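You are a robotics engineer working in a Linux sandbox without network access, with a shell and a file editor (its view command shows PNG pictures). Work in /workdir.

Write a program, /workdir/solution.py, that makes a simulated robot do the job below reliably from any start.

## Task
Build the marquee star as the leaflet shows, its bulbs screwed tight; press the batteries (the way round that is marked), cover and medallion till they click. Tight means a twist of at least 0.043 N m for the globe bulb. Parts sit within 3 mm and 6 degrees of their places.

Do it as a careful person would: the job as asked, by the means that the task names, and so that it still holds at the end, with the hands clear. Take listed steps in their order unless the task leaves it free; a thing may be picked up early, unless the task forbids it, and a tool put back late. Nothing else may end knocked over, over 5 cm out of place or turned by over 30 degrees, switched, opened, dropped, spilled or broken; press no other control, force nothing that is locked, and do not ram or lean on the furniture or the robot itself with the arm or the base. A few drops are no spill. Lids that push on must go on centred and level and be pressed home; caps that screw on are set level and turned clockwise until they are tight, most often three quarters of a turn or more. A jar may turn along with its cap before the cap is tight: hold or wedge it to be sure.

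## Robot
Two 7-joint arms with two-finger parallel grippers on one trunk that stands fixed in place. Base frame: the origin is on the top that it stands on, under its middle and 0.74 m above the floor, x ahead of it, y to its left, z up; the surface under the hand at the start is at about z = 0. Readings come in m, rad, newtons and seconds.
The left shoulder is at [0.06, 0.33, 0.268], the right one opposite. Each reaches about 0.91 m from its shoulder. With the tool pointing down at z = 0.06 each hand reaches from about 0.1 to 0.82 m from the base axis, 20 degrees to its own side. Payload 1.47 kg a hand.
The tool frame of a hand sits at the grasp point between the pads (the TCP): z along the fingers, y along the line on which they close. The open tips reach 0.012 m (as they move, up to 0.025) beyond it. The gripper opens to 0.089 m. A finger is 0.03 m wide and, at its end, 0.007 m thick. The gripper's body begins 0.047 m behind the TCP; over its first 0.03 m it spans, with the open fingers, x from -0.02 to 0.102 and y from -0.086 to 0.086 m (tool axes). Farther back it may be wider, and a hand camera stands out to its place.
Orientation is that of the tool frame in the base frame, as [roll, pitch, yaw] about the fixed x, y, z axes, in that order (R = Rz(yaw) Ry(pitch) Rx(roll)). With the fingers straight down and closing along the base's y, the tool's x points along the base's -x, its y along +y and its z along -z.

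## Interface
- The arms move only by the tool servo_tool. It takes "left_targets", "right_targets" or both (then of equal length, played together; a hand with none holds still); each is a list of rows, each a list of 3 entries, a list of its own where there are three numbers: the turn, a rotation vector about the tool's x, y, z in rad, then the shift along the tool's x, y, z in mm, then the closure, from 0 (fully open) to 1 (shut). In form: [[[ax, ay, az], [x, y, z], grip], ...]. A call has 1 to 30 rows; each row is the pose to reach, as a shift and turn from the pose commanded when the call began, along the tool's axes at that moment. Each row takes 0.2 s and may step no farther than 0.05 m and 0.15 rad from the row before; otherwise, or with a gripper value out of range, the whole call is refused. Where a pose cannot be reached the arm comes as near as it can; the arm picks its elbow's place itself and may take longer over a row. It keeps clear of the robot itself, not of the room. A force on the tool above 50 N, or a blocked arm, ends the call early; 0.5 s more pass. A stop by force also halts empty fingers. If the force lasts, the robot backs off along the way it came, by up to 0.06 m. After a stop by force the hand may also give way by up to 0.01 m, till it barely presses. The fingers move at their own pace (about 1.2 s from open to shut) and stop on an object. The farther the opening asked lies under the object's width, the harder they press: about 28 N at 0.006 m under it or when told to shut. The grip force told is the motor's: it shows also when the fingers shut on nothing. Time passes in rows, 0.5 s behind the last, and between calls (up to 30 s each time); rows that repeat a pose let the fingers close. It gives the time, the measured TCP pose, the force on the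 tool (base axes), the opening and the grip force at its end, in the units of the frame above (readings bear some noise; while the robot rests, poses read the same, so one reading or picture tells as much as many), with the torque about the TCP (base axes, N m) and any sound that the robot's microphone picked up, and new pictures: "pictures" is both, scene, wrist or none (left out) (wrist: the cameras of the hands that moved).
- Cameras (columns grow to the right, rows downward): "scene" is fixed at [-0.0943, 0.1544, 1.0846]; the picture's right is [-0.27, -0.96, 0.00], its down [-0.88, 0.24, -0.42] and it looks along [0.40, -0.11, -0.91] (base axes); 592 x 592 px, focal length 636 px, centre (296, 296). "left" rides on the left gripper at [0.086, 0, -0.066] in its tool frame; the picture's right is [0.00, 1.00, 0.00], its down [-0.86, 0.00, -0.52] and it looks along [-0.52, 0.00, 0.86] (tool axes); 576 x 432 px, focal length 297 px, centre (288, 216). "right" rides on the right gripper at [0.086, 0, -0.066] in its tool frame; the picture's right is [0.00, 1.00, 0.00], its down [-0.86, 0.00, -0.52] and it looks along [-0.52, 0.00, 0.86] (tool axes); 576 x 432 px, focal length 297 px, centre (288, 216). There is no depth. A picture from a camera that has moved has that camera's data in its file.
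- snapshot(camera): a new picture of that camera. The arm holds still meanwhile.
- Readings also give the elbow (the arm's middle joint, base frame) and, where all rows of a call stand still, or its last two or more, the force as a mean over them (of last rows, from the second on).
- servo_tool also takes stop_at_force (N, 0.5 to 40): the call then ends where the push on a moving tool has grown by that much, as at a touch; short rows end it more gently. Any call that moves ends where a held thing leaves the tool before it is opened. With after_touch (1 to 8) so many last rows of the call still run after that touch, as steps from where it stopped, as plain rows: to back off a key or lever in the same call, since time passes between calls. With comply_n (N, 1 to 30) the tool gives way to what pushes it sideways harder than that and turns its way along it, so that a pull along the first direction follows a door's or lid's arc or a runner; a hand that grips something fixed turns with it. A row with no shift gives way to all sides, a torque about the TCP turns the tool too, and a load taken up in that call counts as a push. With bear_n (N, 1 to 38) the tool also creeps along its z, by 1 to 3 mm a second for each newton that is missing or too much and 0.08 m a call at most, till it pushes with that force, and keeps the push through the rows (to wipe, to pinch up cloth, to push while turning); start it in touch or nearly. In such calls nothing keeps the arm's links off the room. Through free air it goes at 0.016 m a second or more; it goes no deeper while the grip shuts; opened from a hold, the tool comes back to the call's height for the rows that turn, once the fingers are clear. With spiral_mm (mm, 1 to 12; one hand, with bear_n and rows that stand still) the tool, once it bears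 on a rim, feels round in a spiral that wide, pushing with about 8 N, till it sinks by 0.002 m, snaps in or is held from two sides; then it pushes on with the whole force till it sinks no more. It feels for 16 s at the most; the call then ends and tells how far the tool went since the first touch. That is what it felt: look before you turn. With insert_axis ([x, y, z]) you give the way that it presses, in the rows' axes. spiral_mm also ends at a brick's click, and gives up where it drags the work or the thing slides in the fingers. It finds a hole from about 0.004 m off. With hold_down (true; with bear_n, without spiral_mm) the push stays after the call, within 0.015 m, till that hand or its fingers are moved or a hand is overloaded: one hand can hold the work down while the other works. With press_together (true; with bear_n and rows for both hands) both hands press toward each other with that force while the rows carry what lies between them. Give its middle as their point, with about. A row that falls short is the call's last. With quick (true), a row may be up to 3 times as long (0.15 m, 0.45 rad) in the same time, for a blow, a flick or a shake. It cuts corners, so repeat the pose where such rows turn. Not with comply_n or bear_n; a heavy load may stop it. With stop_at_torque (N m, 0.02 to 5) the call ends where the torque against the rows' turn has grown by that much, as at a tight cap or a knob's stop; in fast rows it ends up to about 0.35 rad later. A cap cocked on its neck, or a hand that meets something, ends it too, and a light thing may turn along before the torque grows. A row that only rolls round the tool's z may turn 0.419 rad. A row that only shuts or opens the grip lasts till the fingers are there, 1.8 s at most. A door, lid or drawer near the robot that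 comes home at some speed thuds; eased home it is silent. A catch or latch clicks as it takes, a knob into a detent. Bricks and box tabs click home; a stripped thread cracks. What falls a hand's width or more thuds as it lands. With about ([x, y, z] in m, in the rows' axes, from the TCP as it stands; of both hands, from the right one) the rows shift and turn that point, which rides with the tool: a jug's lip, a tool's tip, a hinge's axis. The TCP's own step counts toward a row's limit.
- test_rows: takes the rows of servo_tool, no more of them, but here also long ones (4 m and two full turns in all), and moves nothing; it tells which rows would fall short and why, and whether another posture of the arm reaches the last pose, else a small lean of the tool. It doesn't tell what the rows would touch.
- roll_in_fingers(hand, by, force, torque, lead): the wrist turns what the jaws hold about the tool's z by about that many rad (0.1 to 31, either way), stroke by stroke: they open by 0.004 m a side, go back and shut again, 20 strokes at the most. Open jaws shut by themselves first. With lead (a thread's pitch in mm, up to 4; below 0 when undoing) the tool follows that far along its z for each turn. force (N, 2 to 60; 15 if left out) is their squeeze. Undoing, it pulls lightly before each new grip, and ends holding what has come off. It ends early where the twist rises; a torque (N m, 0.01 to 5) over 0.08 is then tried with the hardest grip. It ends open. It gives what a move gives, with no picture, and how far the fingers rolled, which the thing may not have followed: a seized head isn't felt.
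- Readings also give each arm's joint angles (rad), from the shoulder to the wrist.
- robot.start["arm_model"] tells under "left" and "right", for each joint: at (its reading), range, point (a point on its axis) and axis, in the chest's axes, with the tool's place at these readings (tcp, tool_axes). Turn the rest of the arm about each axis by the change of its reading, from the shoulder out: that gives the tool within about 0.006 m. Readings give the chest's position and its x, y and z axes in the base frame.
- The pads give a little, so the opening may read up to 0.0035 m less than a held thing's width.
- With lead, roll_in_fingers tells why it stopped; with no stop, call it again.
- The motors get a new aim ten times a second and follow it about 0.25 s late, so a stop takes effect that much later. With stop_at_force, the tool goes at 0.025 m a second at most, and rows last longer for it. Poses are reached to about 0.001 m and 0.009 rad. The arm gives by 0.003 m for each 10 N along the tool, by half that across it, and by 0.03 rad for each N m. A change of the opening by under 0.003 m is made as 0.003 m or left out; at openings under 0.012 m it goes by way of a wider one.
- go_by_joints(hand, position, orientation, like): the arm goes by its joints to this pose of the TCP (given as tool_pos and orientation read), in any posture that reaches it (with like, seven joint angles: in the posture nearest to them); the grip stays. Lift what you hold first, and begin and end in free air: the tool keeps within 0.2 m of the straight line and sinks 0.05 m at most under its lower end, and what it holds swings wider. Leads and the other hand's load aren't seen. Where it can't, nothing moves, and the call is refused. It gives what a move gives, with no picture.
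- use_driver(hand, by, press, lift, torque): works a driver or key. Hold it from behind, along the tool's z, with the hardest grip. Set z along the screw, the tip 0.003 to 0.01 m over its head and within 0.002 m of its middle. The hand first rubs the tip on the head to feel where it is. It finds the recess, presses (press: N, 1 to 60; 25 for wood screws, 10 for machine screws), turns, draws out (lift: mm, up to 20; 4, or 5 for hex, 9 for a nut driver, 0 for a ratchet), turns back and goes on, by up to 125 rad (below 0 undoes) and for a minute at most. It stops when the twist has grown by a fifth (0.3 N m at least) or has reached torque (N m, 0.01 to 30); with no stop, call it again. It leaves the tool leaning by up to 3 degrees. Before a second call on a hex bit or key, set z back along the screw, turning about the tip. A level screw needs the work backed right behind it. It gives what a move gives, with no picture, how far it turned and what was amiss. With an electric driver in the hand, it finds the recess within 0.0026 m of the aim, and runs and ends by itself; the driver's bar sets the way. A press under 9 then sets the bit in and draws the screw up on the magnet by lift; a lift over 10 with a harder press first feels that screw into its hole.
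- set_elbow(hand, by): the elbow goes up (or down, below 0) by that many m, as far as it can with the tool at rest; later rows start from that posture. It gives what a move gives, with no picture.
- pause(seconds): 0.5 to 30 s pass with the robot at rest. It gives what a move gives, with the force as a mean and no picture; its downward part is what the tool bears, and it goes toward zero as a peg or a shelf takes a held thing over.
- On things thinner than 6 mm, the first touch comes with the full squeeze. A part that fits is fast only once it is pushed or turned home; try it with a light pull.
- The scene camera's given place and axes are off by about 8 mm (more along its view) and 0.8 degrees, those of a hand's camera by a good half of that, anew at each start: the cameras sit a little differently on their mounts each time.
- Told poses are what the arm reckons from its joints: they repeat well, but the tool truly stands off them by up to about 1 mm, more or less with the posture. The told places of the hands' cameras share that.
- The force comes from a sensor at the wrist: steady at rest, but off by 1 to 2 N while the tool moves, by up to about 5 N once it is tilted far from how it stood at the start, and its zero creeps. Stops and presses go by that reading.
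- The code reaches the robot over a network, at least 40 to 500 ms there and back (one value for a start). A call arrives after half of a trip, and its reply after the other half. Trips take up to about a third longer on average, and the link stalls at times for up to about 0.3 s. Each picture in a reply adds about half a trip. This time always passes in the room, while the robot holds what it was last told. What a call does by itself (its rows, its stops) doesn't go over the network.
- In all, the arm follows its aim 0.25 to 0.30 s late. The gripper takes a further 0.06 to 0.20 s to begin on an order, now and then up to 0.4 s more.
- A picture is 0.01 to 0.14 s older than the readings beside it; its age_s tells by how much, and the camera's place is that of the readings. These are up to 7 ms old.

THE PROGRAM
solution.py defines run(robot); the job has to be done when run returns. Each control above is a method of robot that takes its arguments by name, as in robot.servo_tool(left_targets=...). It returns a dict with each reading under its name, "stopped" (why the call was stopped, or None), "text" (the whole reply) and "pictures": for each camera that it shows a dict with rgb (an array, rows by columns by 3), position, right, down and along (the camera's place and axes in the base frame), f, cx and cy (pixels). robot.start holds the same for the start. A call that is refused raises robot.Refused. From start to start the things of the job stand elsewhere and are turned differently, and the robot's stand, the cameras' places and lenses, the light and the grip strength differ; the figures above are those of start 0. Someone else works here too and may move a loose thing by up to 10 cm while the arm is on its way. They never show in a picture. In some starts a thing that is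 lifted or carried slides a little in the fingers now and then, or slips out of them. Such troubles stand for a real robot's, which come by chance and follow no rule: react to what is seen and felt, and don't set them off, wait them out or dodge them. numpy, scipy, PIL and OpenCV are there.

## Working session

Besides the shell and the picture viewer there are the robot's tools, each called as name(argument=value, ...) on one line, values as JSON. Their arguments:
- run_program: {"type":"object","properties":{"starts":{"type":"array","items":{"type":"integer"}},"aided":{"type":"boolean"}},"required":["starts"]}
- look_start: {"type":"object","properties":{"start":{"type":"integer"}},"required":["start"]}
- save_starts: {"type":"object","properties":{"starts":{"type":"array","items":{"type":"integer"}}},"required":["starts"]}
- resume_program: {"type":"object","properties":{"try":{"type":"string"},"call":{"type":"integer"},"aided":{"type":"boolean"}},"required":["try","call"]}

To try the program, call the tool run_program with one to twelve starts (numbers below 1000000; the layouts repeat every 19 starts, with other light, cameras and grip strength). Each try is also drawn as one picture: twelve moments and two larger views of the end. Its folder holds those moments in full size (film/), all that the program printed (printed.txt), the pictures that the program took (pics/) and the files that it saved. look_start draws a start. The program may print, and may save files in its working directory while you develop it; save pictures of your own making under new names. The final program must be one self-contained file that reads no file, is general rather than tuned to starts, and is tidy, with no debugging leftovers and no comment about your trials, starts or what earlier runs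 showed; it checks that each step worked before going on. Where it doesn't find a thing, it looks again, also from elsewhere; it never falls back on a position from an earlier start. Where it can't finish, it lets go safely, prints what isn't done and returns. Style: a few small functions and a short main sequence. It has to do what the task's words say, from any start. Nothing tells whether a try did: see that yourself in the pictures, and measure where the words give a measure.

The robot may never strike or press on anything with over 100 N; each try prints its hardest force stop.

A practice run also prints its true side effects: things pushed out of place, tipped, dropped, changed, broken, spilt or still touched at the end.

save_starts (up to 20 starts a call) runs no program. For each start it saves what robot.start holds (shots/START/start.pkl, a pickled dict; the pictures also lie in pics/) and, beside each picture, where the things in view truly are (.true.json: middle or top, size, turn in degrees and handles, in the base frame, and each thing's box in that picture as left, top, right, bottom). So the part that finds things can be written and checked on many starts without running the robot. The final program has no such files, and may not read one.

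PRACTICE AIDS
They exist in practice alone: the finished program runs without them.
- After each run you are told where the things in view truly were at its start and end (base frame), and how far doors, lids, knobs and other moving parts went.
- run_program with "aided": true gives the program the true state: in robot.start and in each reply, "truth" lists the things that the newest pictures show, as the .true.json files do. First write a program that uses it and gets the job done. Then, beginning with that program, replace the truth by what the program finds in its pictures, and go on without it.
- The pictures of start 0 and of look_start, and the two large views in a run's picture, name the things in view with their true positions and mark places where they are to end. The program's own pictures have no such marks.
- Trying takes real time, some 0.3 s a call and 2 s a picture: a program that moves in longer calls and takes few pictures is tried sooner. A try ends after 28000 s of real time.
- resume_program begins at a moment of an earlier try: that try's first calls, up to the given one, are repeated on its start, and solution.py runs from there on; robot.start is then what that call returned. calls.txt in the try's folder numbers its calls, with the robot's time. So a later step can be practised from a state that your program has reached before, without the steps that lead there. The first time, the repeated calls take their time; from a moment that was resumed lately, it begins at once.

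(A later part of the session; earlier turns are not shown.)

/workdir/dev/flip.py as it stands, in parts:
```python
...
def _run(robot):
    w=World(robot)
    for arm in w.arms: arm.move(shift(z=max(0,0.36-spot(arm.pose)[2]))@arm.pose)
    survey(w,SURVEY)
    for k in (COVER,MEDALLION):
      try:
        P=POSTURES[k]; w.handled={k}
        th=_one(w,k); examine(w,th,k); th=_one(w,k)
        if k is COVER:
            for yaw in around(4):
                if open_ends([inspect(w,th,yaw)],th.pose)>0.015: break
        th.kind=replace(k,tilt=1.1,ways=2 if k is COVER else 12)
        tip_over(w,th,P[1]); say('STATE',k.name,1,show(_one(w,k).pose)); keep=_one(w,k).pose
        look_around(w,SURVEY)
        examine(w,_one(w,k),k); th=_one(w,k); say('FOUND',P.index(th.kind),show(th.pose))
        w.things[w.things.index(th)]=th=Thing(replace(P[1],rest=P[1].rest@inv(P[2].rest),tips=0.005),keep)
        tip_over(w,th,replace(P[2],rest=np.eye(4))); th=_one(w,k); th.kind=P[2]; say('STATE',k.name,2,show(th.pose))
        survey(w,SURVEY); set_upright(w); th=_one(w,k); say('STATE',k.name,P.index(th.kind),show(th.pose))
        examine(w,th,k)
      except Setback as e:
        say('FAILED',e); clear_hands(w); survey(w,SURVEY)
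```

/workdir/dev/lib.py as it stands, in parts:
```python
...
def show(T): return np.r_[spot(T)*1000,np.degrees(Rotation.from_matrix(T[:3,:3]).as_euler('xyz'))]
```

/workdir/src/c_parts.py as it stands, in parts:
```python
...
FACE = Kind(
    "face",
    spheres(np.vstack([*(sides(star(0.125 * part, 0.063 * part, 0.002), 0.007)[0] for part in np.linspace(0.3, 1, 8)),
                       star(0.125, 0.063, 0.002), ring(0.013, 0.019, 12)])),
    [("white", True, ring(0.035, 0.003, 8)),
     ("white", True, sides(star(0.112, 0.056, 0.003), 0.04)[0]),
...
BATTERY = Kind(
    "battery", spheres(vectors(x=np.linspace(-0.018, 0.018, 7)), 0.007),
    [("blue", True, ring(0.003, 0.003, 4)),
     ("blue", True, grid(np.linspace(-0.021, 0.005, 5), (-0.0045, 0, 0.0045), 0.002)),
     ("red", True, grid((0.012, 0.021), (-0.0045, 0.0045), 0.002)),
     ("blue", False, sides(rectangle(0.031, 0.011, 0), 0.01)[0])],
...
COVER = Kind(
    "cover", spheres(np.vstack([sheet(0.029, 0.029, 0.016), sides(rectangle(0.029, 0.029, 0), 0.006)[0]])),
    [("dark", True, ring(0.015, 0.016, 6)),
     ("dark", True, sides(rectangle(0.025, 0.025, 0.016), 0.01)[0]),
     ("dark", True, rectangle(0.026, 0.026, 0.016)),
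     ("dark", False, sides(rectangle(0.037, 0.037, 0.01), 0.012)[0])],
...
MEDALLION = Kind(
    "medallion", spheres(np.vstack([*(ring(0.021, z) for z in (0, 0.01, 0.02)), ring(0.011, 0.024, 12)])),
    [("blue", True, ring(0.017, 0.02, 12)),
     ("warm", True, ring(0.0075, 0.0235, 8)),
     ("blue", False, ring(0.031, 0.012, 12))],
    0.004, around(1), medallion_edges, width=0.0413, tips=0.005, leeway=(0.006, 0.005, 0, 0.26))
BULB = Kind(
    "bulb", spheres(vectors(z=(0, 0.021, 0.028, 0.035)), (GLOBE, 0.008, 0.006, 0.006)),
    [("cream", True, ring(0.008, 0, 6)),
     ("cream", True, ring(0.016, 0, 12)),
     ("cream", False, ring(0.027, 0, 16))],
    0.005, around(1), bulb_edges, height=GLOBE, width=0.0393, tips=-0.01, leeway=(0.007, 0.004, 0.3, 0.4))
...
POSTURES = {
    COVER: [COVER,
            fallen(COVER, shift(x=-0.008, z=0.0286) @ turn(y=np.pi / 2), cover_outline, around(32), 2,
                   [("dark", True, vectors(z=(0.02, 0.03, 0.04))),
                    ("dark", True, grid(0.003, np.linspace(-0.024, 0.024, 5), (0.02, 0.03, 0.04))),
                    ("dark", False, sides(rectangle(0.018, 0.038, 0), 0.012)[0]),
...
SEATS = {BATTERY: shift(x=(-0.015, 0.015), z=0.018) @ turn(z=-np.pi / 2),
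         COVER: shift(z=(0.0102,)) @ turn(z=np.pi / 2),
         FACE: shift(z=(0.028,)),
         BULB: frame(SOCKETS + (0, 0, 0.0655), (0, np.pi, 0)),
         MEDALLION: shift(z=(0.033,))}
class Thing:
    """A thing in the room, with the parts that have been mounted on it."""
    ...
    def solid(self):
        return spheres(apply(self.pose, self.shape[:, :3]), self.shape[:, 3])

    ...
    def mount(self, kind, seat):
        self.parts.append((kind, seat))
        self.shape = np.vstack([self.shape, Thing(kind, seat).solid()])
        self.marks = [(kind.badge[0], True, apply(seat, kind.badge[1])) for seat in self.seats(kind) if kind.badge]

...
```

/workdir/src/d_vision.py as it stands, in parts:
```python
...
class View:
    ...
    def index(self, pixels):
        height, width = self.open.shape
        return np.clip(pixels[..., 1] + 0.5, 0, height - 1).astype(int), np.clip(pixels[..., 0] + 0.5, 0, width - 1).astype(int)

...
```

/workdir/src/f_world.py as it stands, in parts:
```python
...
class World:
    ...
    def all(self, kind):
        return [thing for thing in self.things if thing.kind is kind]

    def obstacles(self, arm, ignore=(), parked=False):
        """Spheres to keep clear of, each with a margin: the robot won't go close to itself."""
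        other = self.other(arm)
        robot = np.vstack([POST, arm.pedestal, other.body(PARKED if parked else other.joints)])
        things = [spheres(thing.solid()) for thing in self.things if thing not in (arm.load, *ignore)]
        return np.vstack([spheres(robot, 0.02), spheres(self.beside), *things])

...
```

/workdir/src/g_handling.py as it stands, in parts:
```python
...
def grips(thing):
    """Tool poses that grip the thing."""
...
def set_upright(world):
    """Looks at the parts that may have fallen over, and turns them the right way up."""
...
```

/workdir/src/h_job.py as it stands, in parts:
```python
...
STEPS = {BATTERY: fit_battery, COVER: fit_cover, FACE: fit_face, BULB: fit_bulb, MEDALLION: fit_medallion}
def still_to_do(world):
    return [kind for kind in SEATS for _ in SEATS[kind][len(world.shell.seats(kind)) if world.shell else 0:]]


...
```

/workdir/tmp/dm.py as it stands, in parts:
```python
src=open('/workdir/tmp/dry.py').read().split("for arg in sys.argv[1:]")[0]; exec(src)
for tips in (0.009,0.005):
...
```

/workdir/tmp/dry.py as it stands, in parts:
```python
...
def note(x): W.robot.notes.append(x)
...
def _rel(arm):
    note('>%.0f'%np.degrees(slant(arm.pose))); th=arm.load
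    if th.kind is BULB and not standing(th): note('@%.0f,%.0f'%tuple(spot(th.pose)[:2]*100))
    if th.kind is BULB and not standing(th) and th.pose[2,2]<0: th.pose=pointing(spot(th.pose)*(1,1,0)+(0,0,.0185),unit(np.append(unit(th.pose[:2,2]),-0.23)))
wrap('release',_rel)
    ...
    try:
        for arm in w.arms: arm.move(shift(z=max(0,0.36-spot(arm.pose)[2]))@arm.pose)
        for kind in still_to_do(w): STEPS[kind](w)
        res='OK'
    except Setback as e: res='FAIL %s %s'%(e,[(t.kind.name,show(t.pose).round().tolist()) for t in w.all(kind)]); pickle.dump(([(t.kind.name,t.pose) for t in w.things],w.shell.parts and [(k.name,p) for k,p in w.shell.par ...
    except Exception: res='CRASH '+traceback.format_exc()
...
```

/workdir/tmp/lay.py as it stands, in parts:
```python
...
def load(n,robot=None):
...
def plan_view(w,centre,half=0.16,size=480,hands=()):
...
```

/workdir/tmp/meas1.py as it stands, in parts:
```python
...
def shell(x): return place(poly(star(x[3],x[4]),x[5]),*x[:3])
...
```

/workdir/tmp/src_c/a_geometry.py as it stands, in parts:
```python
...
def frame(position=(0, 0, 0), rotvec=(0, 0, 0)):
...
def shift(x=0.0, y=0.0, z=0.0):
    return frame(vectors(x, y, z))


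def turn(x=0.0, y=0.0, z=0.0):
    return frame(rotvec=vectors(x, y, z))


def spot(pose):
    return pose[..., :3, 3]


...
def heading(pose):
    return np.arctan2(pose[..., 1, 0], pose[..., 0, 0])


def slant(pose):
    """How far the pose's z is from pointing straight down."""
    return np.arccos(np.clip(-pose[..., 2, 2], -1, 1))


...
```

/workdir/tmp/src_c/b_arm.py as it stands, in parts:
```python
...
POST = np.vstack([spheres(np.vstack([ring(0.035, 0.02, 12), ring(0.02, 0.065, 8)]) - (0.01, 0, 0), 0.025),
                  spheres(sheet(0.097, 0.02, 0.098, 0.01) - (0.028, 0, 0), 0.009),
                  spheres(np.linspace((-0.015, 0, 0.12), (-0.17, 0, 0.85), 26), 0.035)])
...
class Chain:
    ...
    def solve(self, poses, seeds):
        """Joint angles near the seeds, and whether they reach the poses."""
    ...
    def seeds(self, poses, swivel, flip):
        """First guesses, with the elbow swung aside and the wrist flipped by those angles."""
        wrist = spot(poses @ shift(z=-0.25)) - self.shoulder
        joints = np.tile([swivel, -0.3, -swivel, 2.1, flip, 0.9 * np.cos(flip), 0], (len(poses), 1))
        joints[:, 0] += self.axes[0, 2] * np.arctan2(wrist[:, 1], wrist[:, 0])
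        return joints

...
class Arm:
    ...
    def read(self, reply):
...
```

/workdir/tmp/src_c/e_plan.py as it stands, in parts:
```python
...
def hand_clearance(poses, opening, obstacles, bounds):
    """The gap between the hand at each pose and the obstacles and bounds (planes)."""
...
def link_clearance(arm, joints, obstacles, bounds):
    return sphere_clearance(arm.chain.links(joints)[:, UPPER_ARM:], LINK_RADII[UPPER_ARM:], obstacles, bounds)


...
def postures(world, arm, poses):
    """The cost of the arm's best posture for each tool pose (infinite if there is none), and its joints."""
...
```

```bash
cd /workdir && python - <<'E'
s=open('/workdir/tmp/dry.py').read()
s=s.replace('''    try:
        for arm in w.arms: arm.move''','''    E_=__import__('os').environ
    if E_.get('FAR'):
        th=w.all(FACE)[0]; a=np.random.default_rng(int(seed)).uniform(-0.9,0.9); th.pose=shift(.1*np.cos(a),.1*np.sin(a))@load(int(n)).all(FACE)[0].pose; note(str(show(th.pose)[:2].round()))
        for k in (BATTERY,COVER):
            w.things=[t for t in w.things if t.kind is not k]
            for s_ in SEATS[k]: w.shell.mount(k,s_)
    if E_.get('FLIP'):
        k={'c':COVER,'m':MEDALLION}[E_['FLIP'][0]]; rng=np.random.default_rng(int(seed)+100*int(n)); th=w.all(k)[0]; w.handled={k}
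        for j in list(SEATS)[:list(SEATS).index(k)]:
            w.things=[t for t in w.things if t.kind is not j]
            for s_ in SEATS[j]: w.shell.mount(j,s_)
        th=w.things[w.things.index(th)]=Thing(POSTURES[k][int(E_['FLIP'][1])],th.pose); w.things=[t for t in w.things if t.kind is not k]+[th]*(th not in w.things)
        examine=lambda *a:None
        for _ in range(100):
            P=frame(spot(th.pose)+rng.uniform(0,1)*(spot(w.shell.pose)-spot(th.pose))+(*rng.normal(0,.03,2),0))@turn(z=rng.uniform(0,6.28))
            S=Thing(th.kind,P).solid(); O=np.vstack([POST,*(a.pedestal for a in w.arms),*(o.solid() for o in w.things if o is not th)]); O=O[O[:,2]<0.11]
            if (cdist(S[:,:2],O[:,:2])-S[:,3:]-O[:,3]).min()>0.007 and norm(spot(P)-spot(w.shell.pose))>.1: th.pose=P; break
        note(str(show(th.pose)[[0,1,5]].round()))
    try:
        for arm in w.arms: arm.move''')
s=s.replace("        for kind in still_to_do(w): STEPS[kind](w)\n","        set_upright(w)\n        for kind in still_to_do(w)[:1 if E_.get('FAR') or E_.get('FLIP') else 99]: STEPS[kind](w)\n")
s=s.replace("th=w.things[w.things.index(th)]=Thing(POSTURES[k][int(E_['FLIP'][1])],th.pose); w.things=[t for t in w.things if t.kind is not k]+[th]*(th not in w.things)","w.things.remove(th); th=Thing(POSTURES[k][int(E_['FLIP'][1])],th.pose); w.things.append(th)")
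s=s.replace("    note('>%.0f'%np.degrees(slant(arm.pose))); th=arm.load\n","    note('>%.0f'%np.degrees(slant(arm.pose))); th=arm.load\n    if th.kind is not BULB and spot(th.pose)[2]<.001: note('@%.0f,%.0f'%tuple(spot(th.pose)[:2]*100))\n")
s=s.replace("pickle.dump(([(t.kind.name","0 and pickle.dump(([(t.kind.name").replace("for t in w.all(kind)]);","for t in w.things[-1:]]);")
open('/workdir/tmp/dry.py','w').write(s)
E
export OMP_NUM_THREADS=1 OPENBLAS_NUM_THREADS=1
(FAR=1 timeout 500 python tmp/dry.py 3:1 3:2 3:3 3:4 3:5 3:6 > tmp/o0.txt 2>&1; FLIP=m2 timeout 400 python tmp/dry.py $(for i in $(seq 0 18); do echo $i:1; done) >> tmp/o0.txt 2>&1 ) & FLIP=c2 timeout 550 python tmp/dry.py $(for i in $(seq 0 18); do echo $i:1; done) > tmp/o5.txt 2>&1; wait; cat tmp/o0.txt tmp/o5.txt | cut -c1-260
```

```text
3:1 FAIL no hand can take the face to its place [('bulb', [188.0, 12.0, 19.0, -0.0, 65.0, -66.0])] 7s 2 [925.1 -27.] SHIFTinf SHIFTinf SHIFTinf 
3:2 FAIL no hand can take the face to its place [('bulb', [155.0, 39.0, 19.0, -0.0, 65.0, 58.0])] 7s 2 [916.1 -71.] SHIFTinf SHIFTinf SHIFTinf 
3:3 OK 1s 19 [898.1 -97.] FAr52[2.4+2.0] >52 | 
3:4 OK 1s 19 [895.1  42.] FAl52[2.9+1.9] >52 | 
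3:5 FAIL no hand can take the face to its place [('bulb', [204.0, 63.0, 19.0, 0.0, 65.0, -136.0])] 7s 2 [910.1  23.] SHIFTinf SHIFTinf SHIFTinf 
3:6 FAIL no hand can take the face to its place [('bulb', [122.0, 39.0, 19.0, -0.0, 65.0, 49.0])] 7s 2 [925.1 -23.] SHIFTinf SHIFTinf SHIFTinf 
0:1 OK 28s 58 [458.1  50.1 -19.] MEl52[1.3+1.2] NT1.3+1.2 >38 @24,33 MEl27[8.8+2.6] >63 @27,3 MEl0[0.0+0.8] >0 | 
<sys>:0: UserWarning: Gimbal lock detected. Setting third angle to zero since it is not possible to uniquely determine all angles.
1:1 FAIL the left arm can't get there [('medallion', [40.0, 150.0, 21.0, -180.0, 90.0, 0.0])] 52s 31 [ 340.1 -547.1 -108.] MEr52[1.3+1.3] >38 @3,15 NT1.0+1.9 NT3.5+0.7 NT3.7+0.8 NT1.3+4.1 MEl27*[2.0+4.3] 
2:1 OK 8s 57 [ 83.1 -82.1  91.] MEl52[1.3+1.2] >38 @48,0 MEr27[0.7+2.5] >63 @54,-21 MEr0[0.1+0.9] >0 | 
3:1 OK 9s 55 [ 112.1 -208.1 -168.] MEl52[1.4+1.2] >38 @24,27 MEr38[1.3+1.8] >52 @36,-6 MEr0[0.0+0.9] >0 | 
4:1 OK 9s 58 [ 122.1 -128.1 -128.] MEl52[1.3+1.2] >38 @39,18 MEl38[1.0+1.8] >52 @30,3 MEl0[0.0+2.8] >0 | 
5:1 OK 8s 57 [ 151.1   39.1 -155.] MEl52[1.3+1.2] >38 @33,45 MEl38[1.0+1.8] >52 @42,12 MEr0[0.1+0.9] >0 | 
6:1 OK 9s 50 [476.1 -47.1  61.] MEr52[1.4+1.2] >38 @24,-21 MEr38[1.2+1.8] >52 @45,-27 MEr0[0.0+0.9] >0 | 
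7:1 OK 10s 56 [487.1 -85.1  37.] MEr52[1.3+1.2] >38 @51,-21 MEr27[0.6+2.5] >63 @18,-15 MEl0[0.1+0.8] >0 | 
8:1 OK 28s 54 [ 123.1  188.1 -180.] MEr52[1.5+1.2] NT1.5+1.2 >38 @42,-33 MEr27[2.6+2.6] >63 @54,-21 MEr0[0.1+0.9] >0 | 
9:1 OK 8s 59 [ 475.1 -232.1  -72.] MEr52[1.4+1.2] >38 @51,36 MEl38[1.1+1.8] >52 @15,-9 MEl0[0.0+0.8] >0 | 
10:1 OK 8s 55 [251.1  22.1 -51.] MEr52[1.4+1.2] >38 @54,-6 MEr38[1.1+1.8] >52 @48,-27 MEr0[0.0+0.8] >0 | 
11:1 FAIL no hand can take the medallion to its place [('medallion', [210.0, -300.0, 0.0, 0.0, 0.0, -135.0])] 25s 22 [276.1  95.1  41.] MEl52[1.5+1.2] NT1.5+1.2 >38 @21,-30 SHIFTinf SHIFTinf SHIFTinf 
12:1 FAIL no hand can take the medallion to its place [('medallion', [210.0, 330.0, 0.0, 0.0, 0.0, 180.0])] 22s 18 [152.1 -28.1 148.] MEl52[1.4+1.2] NT1.4+1.2 >38 @21,33 SHIFTinf SHIFTinf SHIFTinf 
13:1 OK 9s 62 [218.1 -72.1  10.] MEr52[1.3+1.2] >38 @33,-27 MEr27[2.2+2.6] >63 @57,-21 MEr0[0.1+0.9] >0 | 
14:1 OK 8s 55 [327.1  73.1 -64.] MEl52[1.3+1.3] >38 @21,-15 MEr27[0.9+2.4] >63 @15,-6 MEr14[0.2+0.4] >14 | 
15:1 OK 9s 53 [267.1  85.1 143.] MEr52[1.7+1.2] >38 @39,-24 MEr27[1.1+2.5] >63 @15,-9 MEl0[0.0+1.3] >0 | 
16:1 OK 69s 71 [ 191.1 -104.1 -142.] MEr52[1.3+1.2] >38 @12,15 NT2.6+1.8 NT3.8+0.7 NT4.7+4.4 NT5.1+4.2 SHIFTinf NT2.3+1.2 MEr27*[3.8+0.6] >27 @33,-30 MEr38[0.9+1.8] >52 @33,-27 MEl0[0.2+1.0] >0 | 
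17:1 OK 9s 55 [ 260.1 -305.1   68.] MEr63[1.8+0.7] >27 @45,-30 MEr27[0.6+2.5] >63 @18,-12 MEl0[0.1+0.8] >0 | 
18:1 OK 8s 55 [322.1 -25.1  41.] MEr52[1.4+1.2] >38 @51,-36 MEr27[1.5+2.6] >63 @57,-21 MEr0[0.1+0.8] >0 | 
0:1 FAIL no hand can take the cover to its place [('cover', [630.0, -270.0, 0.0, 0.0, 0.0, -45.0])] 18s 19 [304.1  33.1 -19.] COr29[2.1+2.5] NT2.1+2.5 >61 @63,-27 SHIFTinf SHIFTinf SHIFTinf 
1:1 OK 39s 67 [ 237.1 -504.1  167.] COr52[1.4+1.2] >38 @3,15 NT0.9+1.9 NT2.4+0.7 NT2.7+0.8 SHIFTinf COl27[1.2+0.6] >27 @33,36 COl61[1.8+0.7] >29 @33,33 COl0[0.3+0.1] >0 | 
2:1 OK 5s 52 [190.1 -67.1  91.] COr29[0.5+2.4] >61 @51,-24 COr27[1.3+2.6] >63 @42,-30 COr0[0.0+0.2] >0 | 
3:1 OK 5s 57 [348.1 168.1  22.] COl29[0.8+2.3] >61 @33,30 COl61[1.7+0.7] >29 @45,27 COl0[0.0+0.1] >0 | 
4:1 OK 4s 57 [ 178.1 -163.1 -128.] COl52[1.5+1.0] >38 @39,21 COl61[1.9+0.8] >29 @51,36 COl14[0.3+0.5] >14 | 
5:1 FAIL no hand can take the cover to its place [('cover', [600.0, -210.0, 0.0, 0.0, 0.0, 45.0])] 19s 18 [101.1 149.1  29.] COr52[3.3+1.0] NT3.3+1.0 >38 @60,-21 SHIFTinf SHIFTinf SHIFTinf 
6:1 OK 13s 57 [174.1 239.1 173.] COr52*[1.9+1.3] >38 @51,-30 COr27[0.6+2.5] >63 @24,-21 COl0[0.1+0.0] >0 | 
7:1 OK 5s 55 [145.1  78.1  19.] COr52[1.4+1.2] >38 @57,-18 COr61[1.7+0.7] >29 @24,-30 COl0[0.2+0.1] >0 | 
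8:1 OK 16s 66 [  95.1 -108.1  -61.] COl52[2.6+1.0] >38 @9,51 COl38[0.8+1.8] >52 @0,-15 NT0.8+1.0 COr14[1.6+0.4] >14 | 
9:1 OK 5s 59 [443.1 -55.1  13.] COl29[1.2+2.4] >61 @51,51 COl27[0.6+2.6] >63 @57,39 COl0[0.1+0.0] >0 | 
10:1 OK 5s 56 [ 210.1 -215.1   35.] COl52[1.5+1.0] >38 @9,51 COl38[0.8+1.8] >52 @45,27 COl0[0.0+0.2] >0 | 
11:1 OK 9s 68 [  70.1 -148.1   84.] SHIFTinf COl14[0.8+0.3] >14 @42,39 COl52[1.4+1.0] >38 @0,57 COl61[1.8+0.7] >29 @42,39 COl0[0.0+0.4] >0 | 
12:1 OK 4s 55 [ 431.1 -250.1  101.] COr52[1.3+1.1] >38 @60,-30 COr27[0.9+2.7] >63 @54,-18 COr0[0.1+0.1] >0 | 
13:1 OK 6s 61 [458.1 -64.1  10.] COl52[1.4+1.1] >38 @36,54 COl38[0.9+1.8] >52 @42,12 COr0[0.1+0.2] >0 | 
14:1 OK 11s 68 [204.1 206.1 -54.] SHIFTinf COr0[1.4+0.0] >0 @45,-27 COr52[1.3+1.0] >38 @48,-30 COr27[0.6+2.5] >63 @18,-12 COl0[0.1+0.0] >0 | 
15:1 FAIL no hand can take the cover to its place [('cover', [-30.0, -180.0, 0.0, 0.0, 0.0, 180.0])] 61s 46 [125.1 136.1 -72.] SHIFTinf COr0*[1.0+0.0] >0 @39,-24 COr52[1.3+1.0] >38 @-3,-18 NT0.8+1.8 NT4.2+1.8 NT1.6+1.2 SHIFTinf NT0.8+0.6 NT2.0+1.7 NT2.0+1.7 SH
16:1 FAIL no hand can take the cover to its place [('cover', [30.0, 150.0, 0.0, 0.0, 0.0, 180.0])] 36s 22 [183.1 123.1 144.] COr52[1.3+1.0] >38 @3,15 NT0.9+1.9 NT2.4+0.7 NT2.7+0.7 SHIFTinf NT1.2+0.6 SHIFTinf SHIFTinf 
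17:1 OK 5s 60 [ 199.1 -124.1   68.] COl52[1.5+1.0] >38 @12,51 COl61[1.8+0.8] >29 @12,6 COr14[0.3+0.4] >14 | 
18:1 OK 4s 59 [269.1 -15.1  41.] COl29[0.6+2.4] IK? >61 @6,51 IK? COl61[1.8+0.8] >29 @21,30 COr14[0.5+0.3] >14 | 
```

```bash
cd /workdir && export OMP_NUM_THREADS=1 OPENBLAS_NUM_THREADS=1; cat > tmp/y8.py <<'E'
exec(open('/workdir/tmp/lay.py').read())
np.set_printoptions(precision=3)
w=load(3); print(w.bounds); print([(t.kind.name,show(t.pose)[[0,1,5]].round()) for t in w.things])
th=w.all(FACE)[0]
for x,y in ((.925,-.027),(.916,-.071),(.910,.023),(.907,.005)):
    th.pose=frame((x,y,0))@turn(z=heading(th.pose)); G=grips(th)
    for arm in w.arms:
        ob=w.obstacles(arm,[th],parked=True)
        d=norm(spot(G@shift(z=-.247))-arm.chain.shoulder,axis=1); i=np.argsort(d)[:4]
        hc=hand_clearance(G[i],.04,ob,w.bounds); c,q=postures(w,arm,G[i]); q2,ok=arm.chain.solve(G[i],arm.chain.seeds(G[i],0,0))
        print(x,y,arm.name,'d',d[i],'slant',slant(G[i]),'hand',hc,'post',c,ok,'link',link_clearance(arm,q2,ob,w.bounds),'q3',q2[:,3])
cv2.imwrite('tmp/m.png',plan_view(w,(.5,0),.55,800))
E
python tmp/y8.py
```

```text
[[ 0.     0.    -2.    -0.002]
 [-1.     0.     0.     0.36 ]
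 [ 0.009 -1.    -0.     0.488]
 [ 0.009 -1.    -0.12   0.432]]
[('leaflet', array([ 577., -213.,  -87.])), ('shell', array([507.,  85.,  12.])), ('face', array([825., -30.,  17.])), ('holder', array([182., -74.,  -5.])), ('battery rest', array([270.,  55.,  -2.])), ('battery', array([269.,  30.,  -9.])), ('battery', array([277.,  78., 177.])), ('cover', array([146., 173.,  10.])), ('medallion', array([ 187., -238.,    0.])), ('bulb', array([ 274., -207.,  129.])), ('bulb', array([327., 197.,  72.])), ('bulb', array([ 448., -114.,  -23.])), ('bulb', array([ 32., 128.,  83.])), ('bulb', array([188.,  12., -66.]))]
0.925 -0.027 left d [0.715 0.715 0.73  0.73 ] slant [1.1 1.1 1.1 1.1] hand [-0.087  0.007 -0.087  0.007] post [inf inf inf inf] [False False False False] link [-0.282 -0.282 -0.292 -0.292] q3 [0.55 0.55 0.55 0.55]
0.925 -0.027 right d [0.692 0.692 0.715 0.715] slant [1.1 1.1 0.9 0.9] hand [-0.087  0.007  0.008 -0.043] post [inf inf inf inf] [False False False False] link [-0.028 -0.028 -0.005 -0.005] q3 [0.55 0.55 0.55 0.55]
0.916 -0.071 left d [0.727 0.727 0.735 0.735] slant [1.1 1.1 1.1 1.1] hand [ 0.007 -0.087 -0.087  0.007] post [inf inf inf inf] [False False False False] link [-0.284 -0.284 -0.174 -0.174] q3 [0.55 0.55 0.55 0.55]
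0.916 -0.071 right d [0.67  0.67  0.693 0.693] slant [1.1 1.1 0.9 0.9] hand [-0.087  0.007 -0.043  0.008] post [inf inf inf inf] [False False False False] link [-0.026 -0.026 -0.035 -0.035] q3 [0.55 0.55 0.55 0.55]
0.91 0.023 left d [0.682 0.682 0.704 0.704] slant [1.1 1.1 1.1 1.1] hand [ 0.007 -0.087 -0.087  0.007] post [inf inf inf inf] [False False False False] link [-0.008 -0.008  0.03   0.03 ] q3 [0.55 0.55 0.64 0.64]
0.91 0.023 right d [0.697 0.697 0.72  0.72 ] slant [1.1 1.1 0.9 0.9] hand [-0.087  0.007 -0.043  0.008] post [inf inf inf inf] [False False False False] link [0.011 0.011 0.003 0.003] q3 [0.584 0.584 0.55  0.55 ]
0.907 0.005 left d [0.686 0.686 0.705 0.705] slant [1.1 1.1 1.1 1.1] hand [ 0.007 -0.087 -0.087  0.007] post [inf inf inf inf] [False False False False] link [-0.    -0.    -0.177 -0.177] q3 [0.821 0.821 0.55  0.55 ]
0.907 0.005 right d [0.687 0.687 0.71  0.71 ] slant [1.1 1.1 0.9 0.9] hand [-0.087  0.007  0.008 -0.043] post [inf inf inf inf] [False False False False] link [-0.094 -0.094 -0.003 -0.003] q3 [1.05 1.05 0.55 0.55]
```

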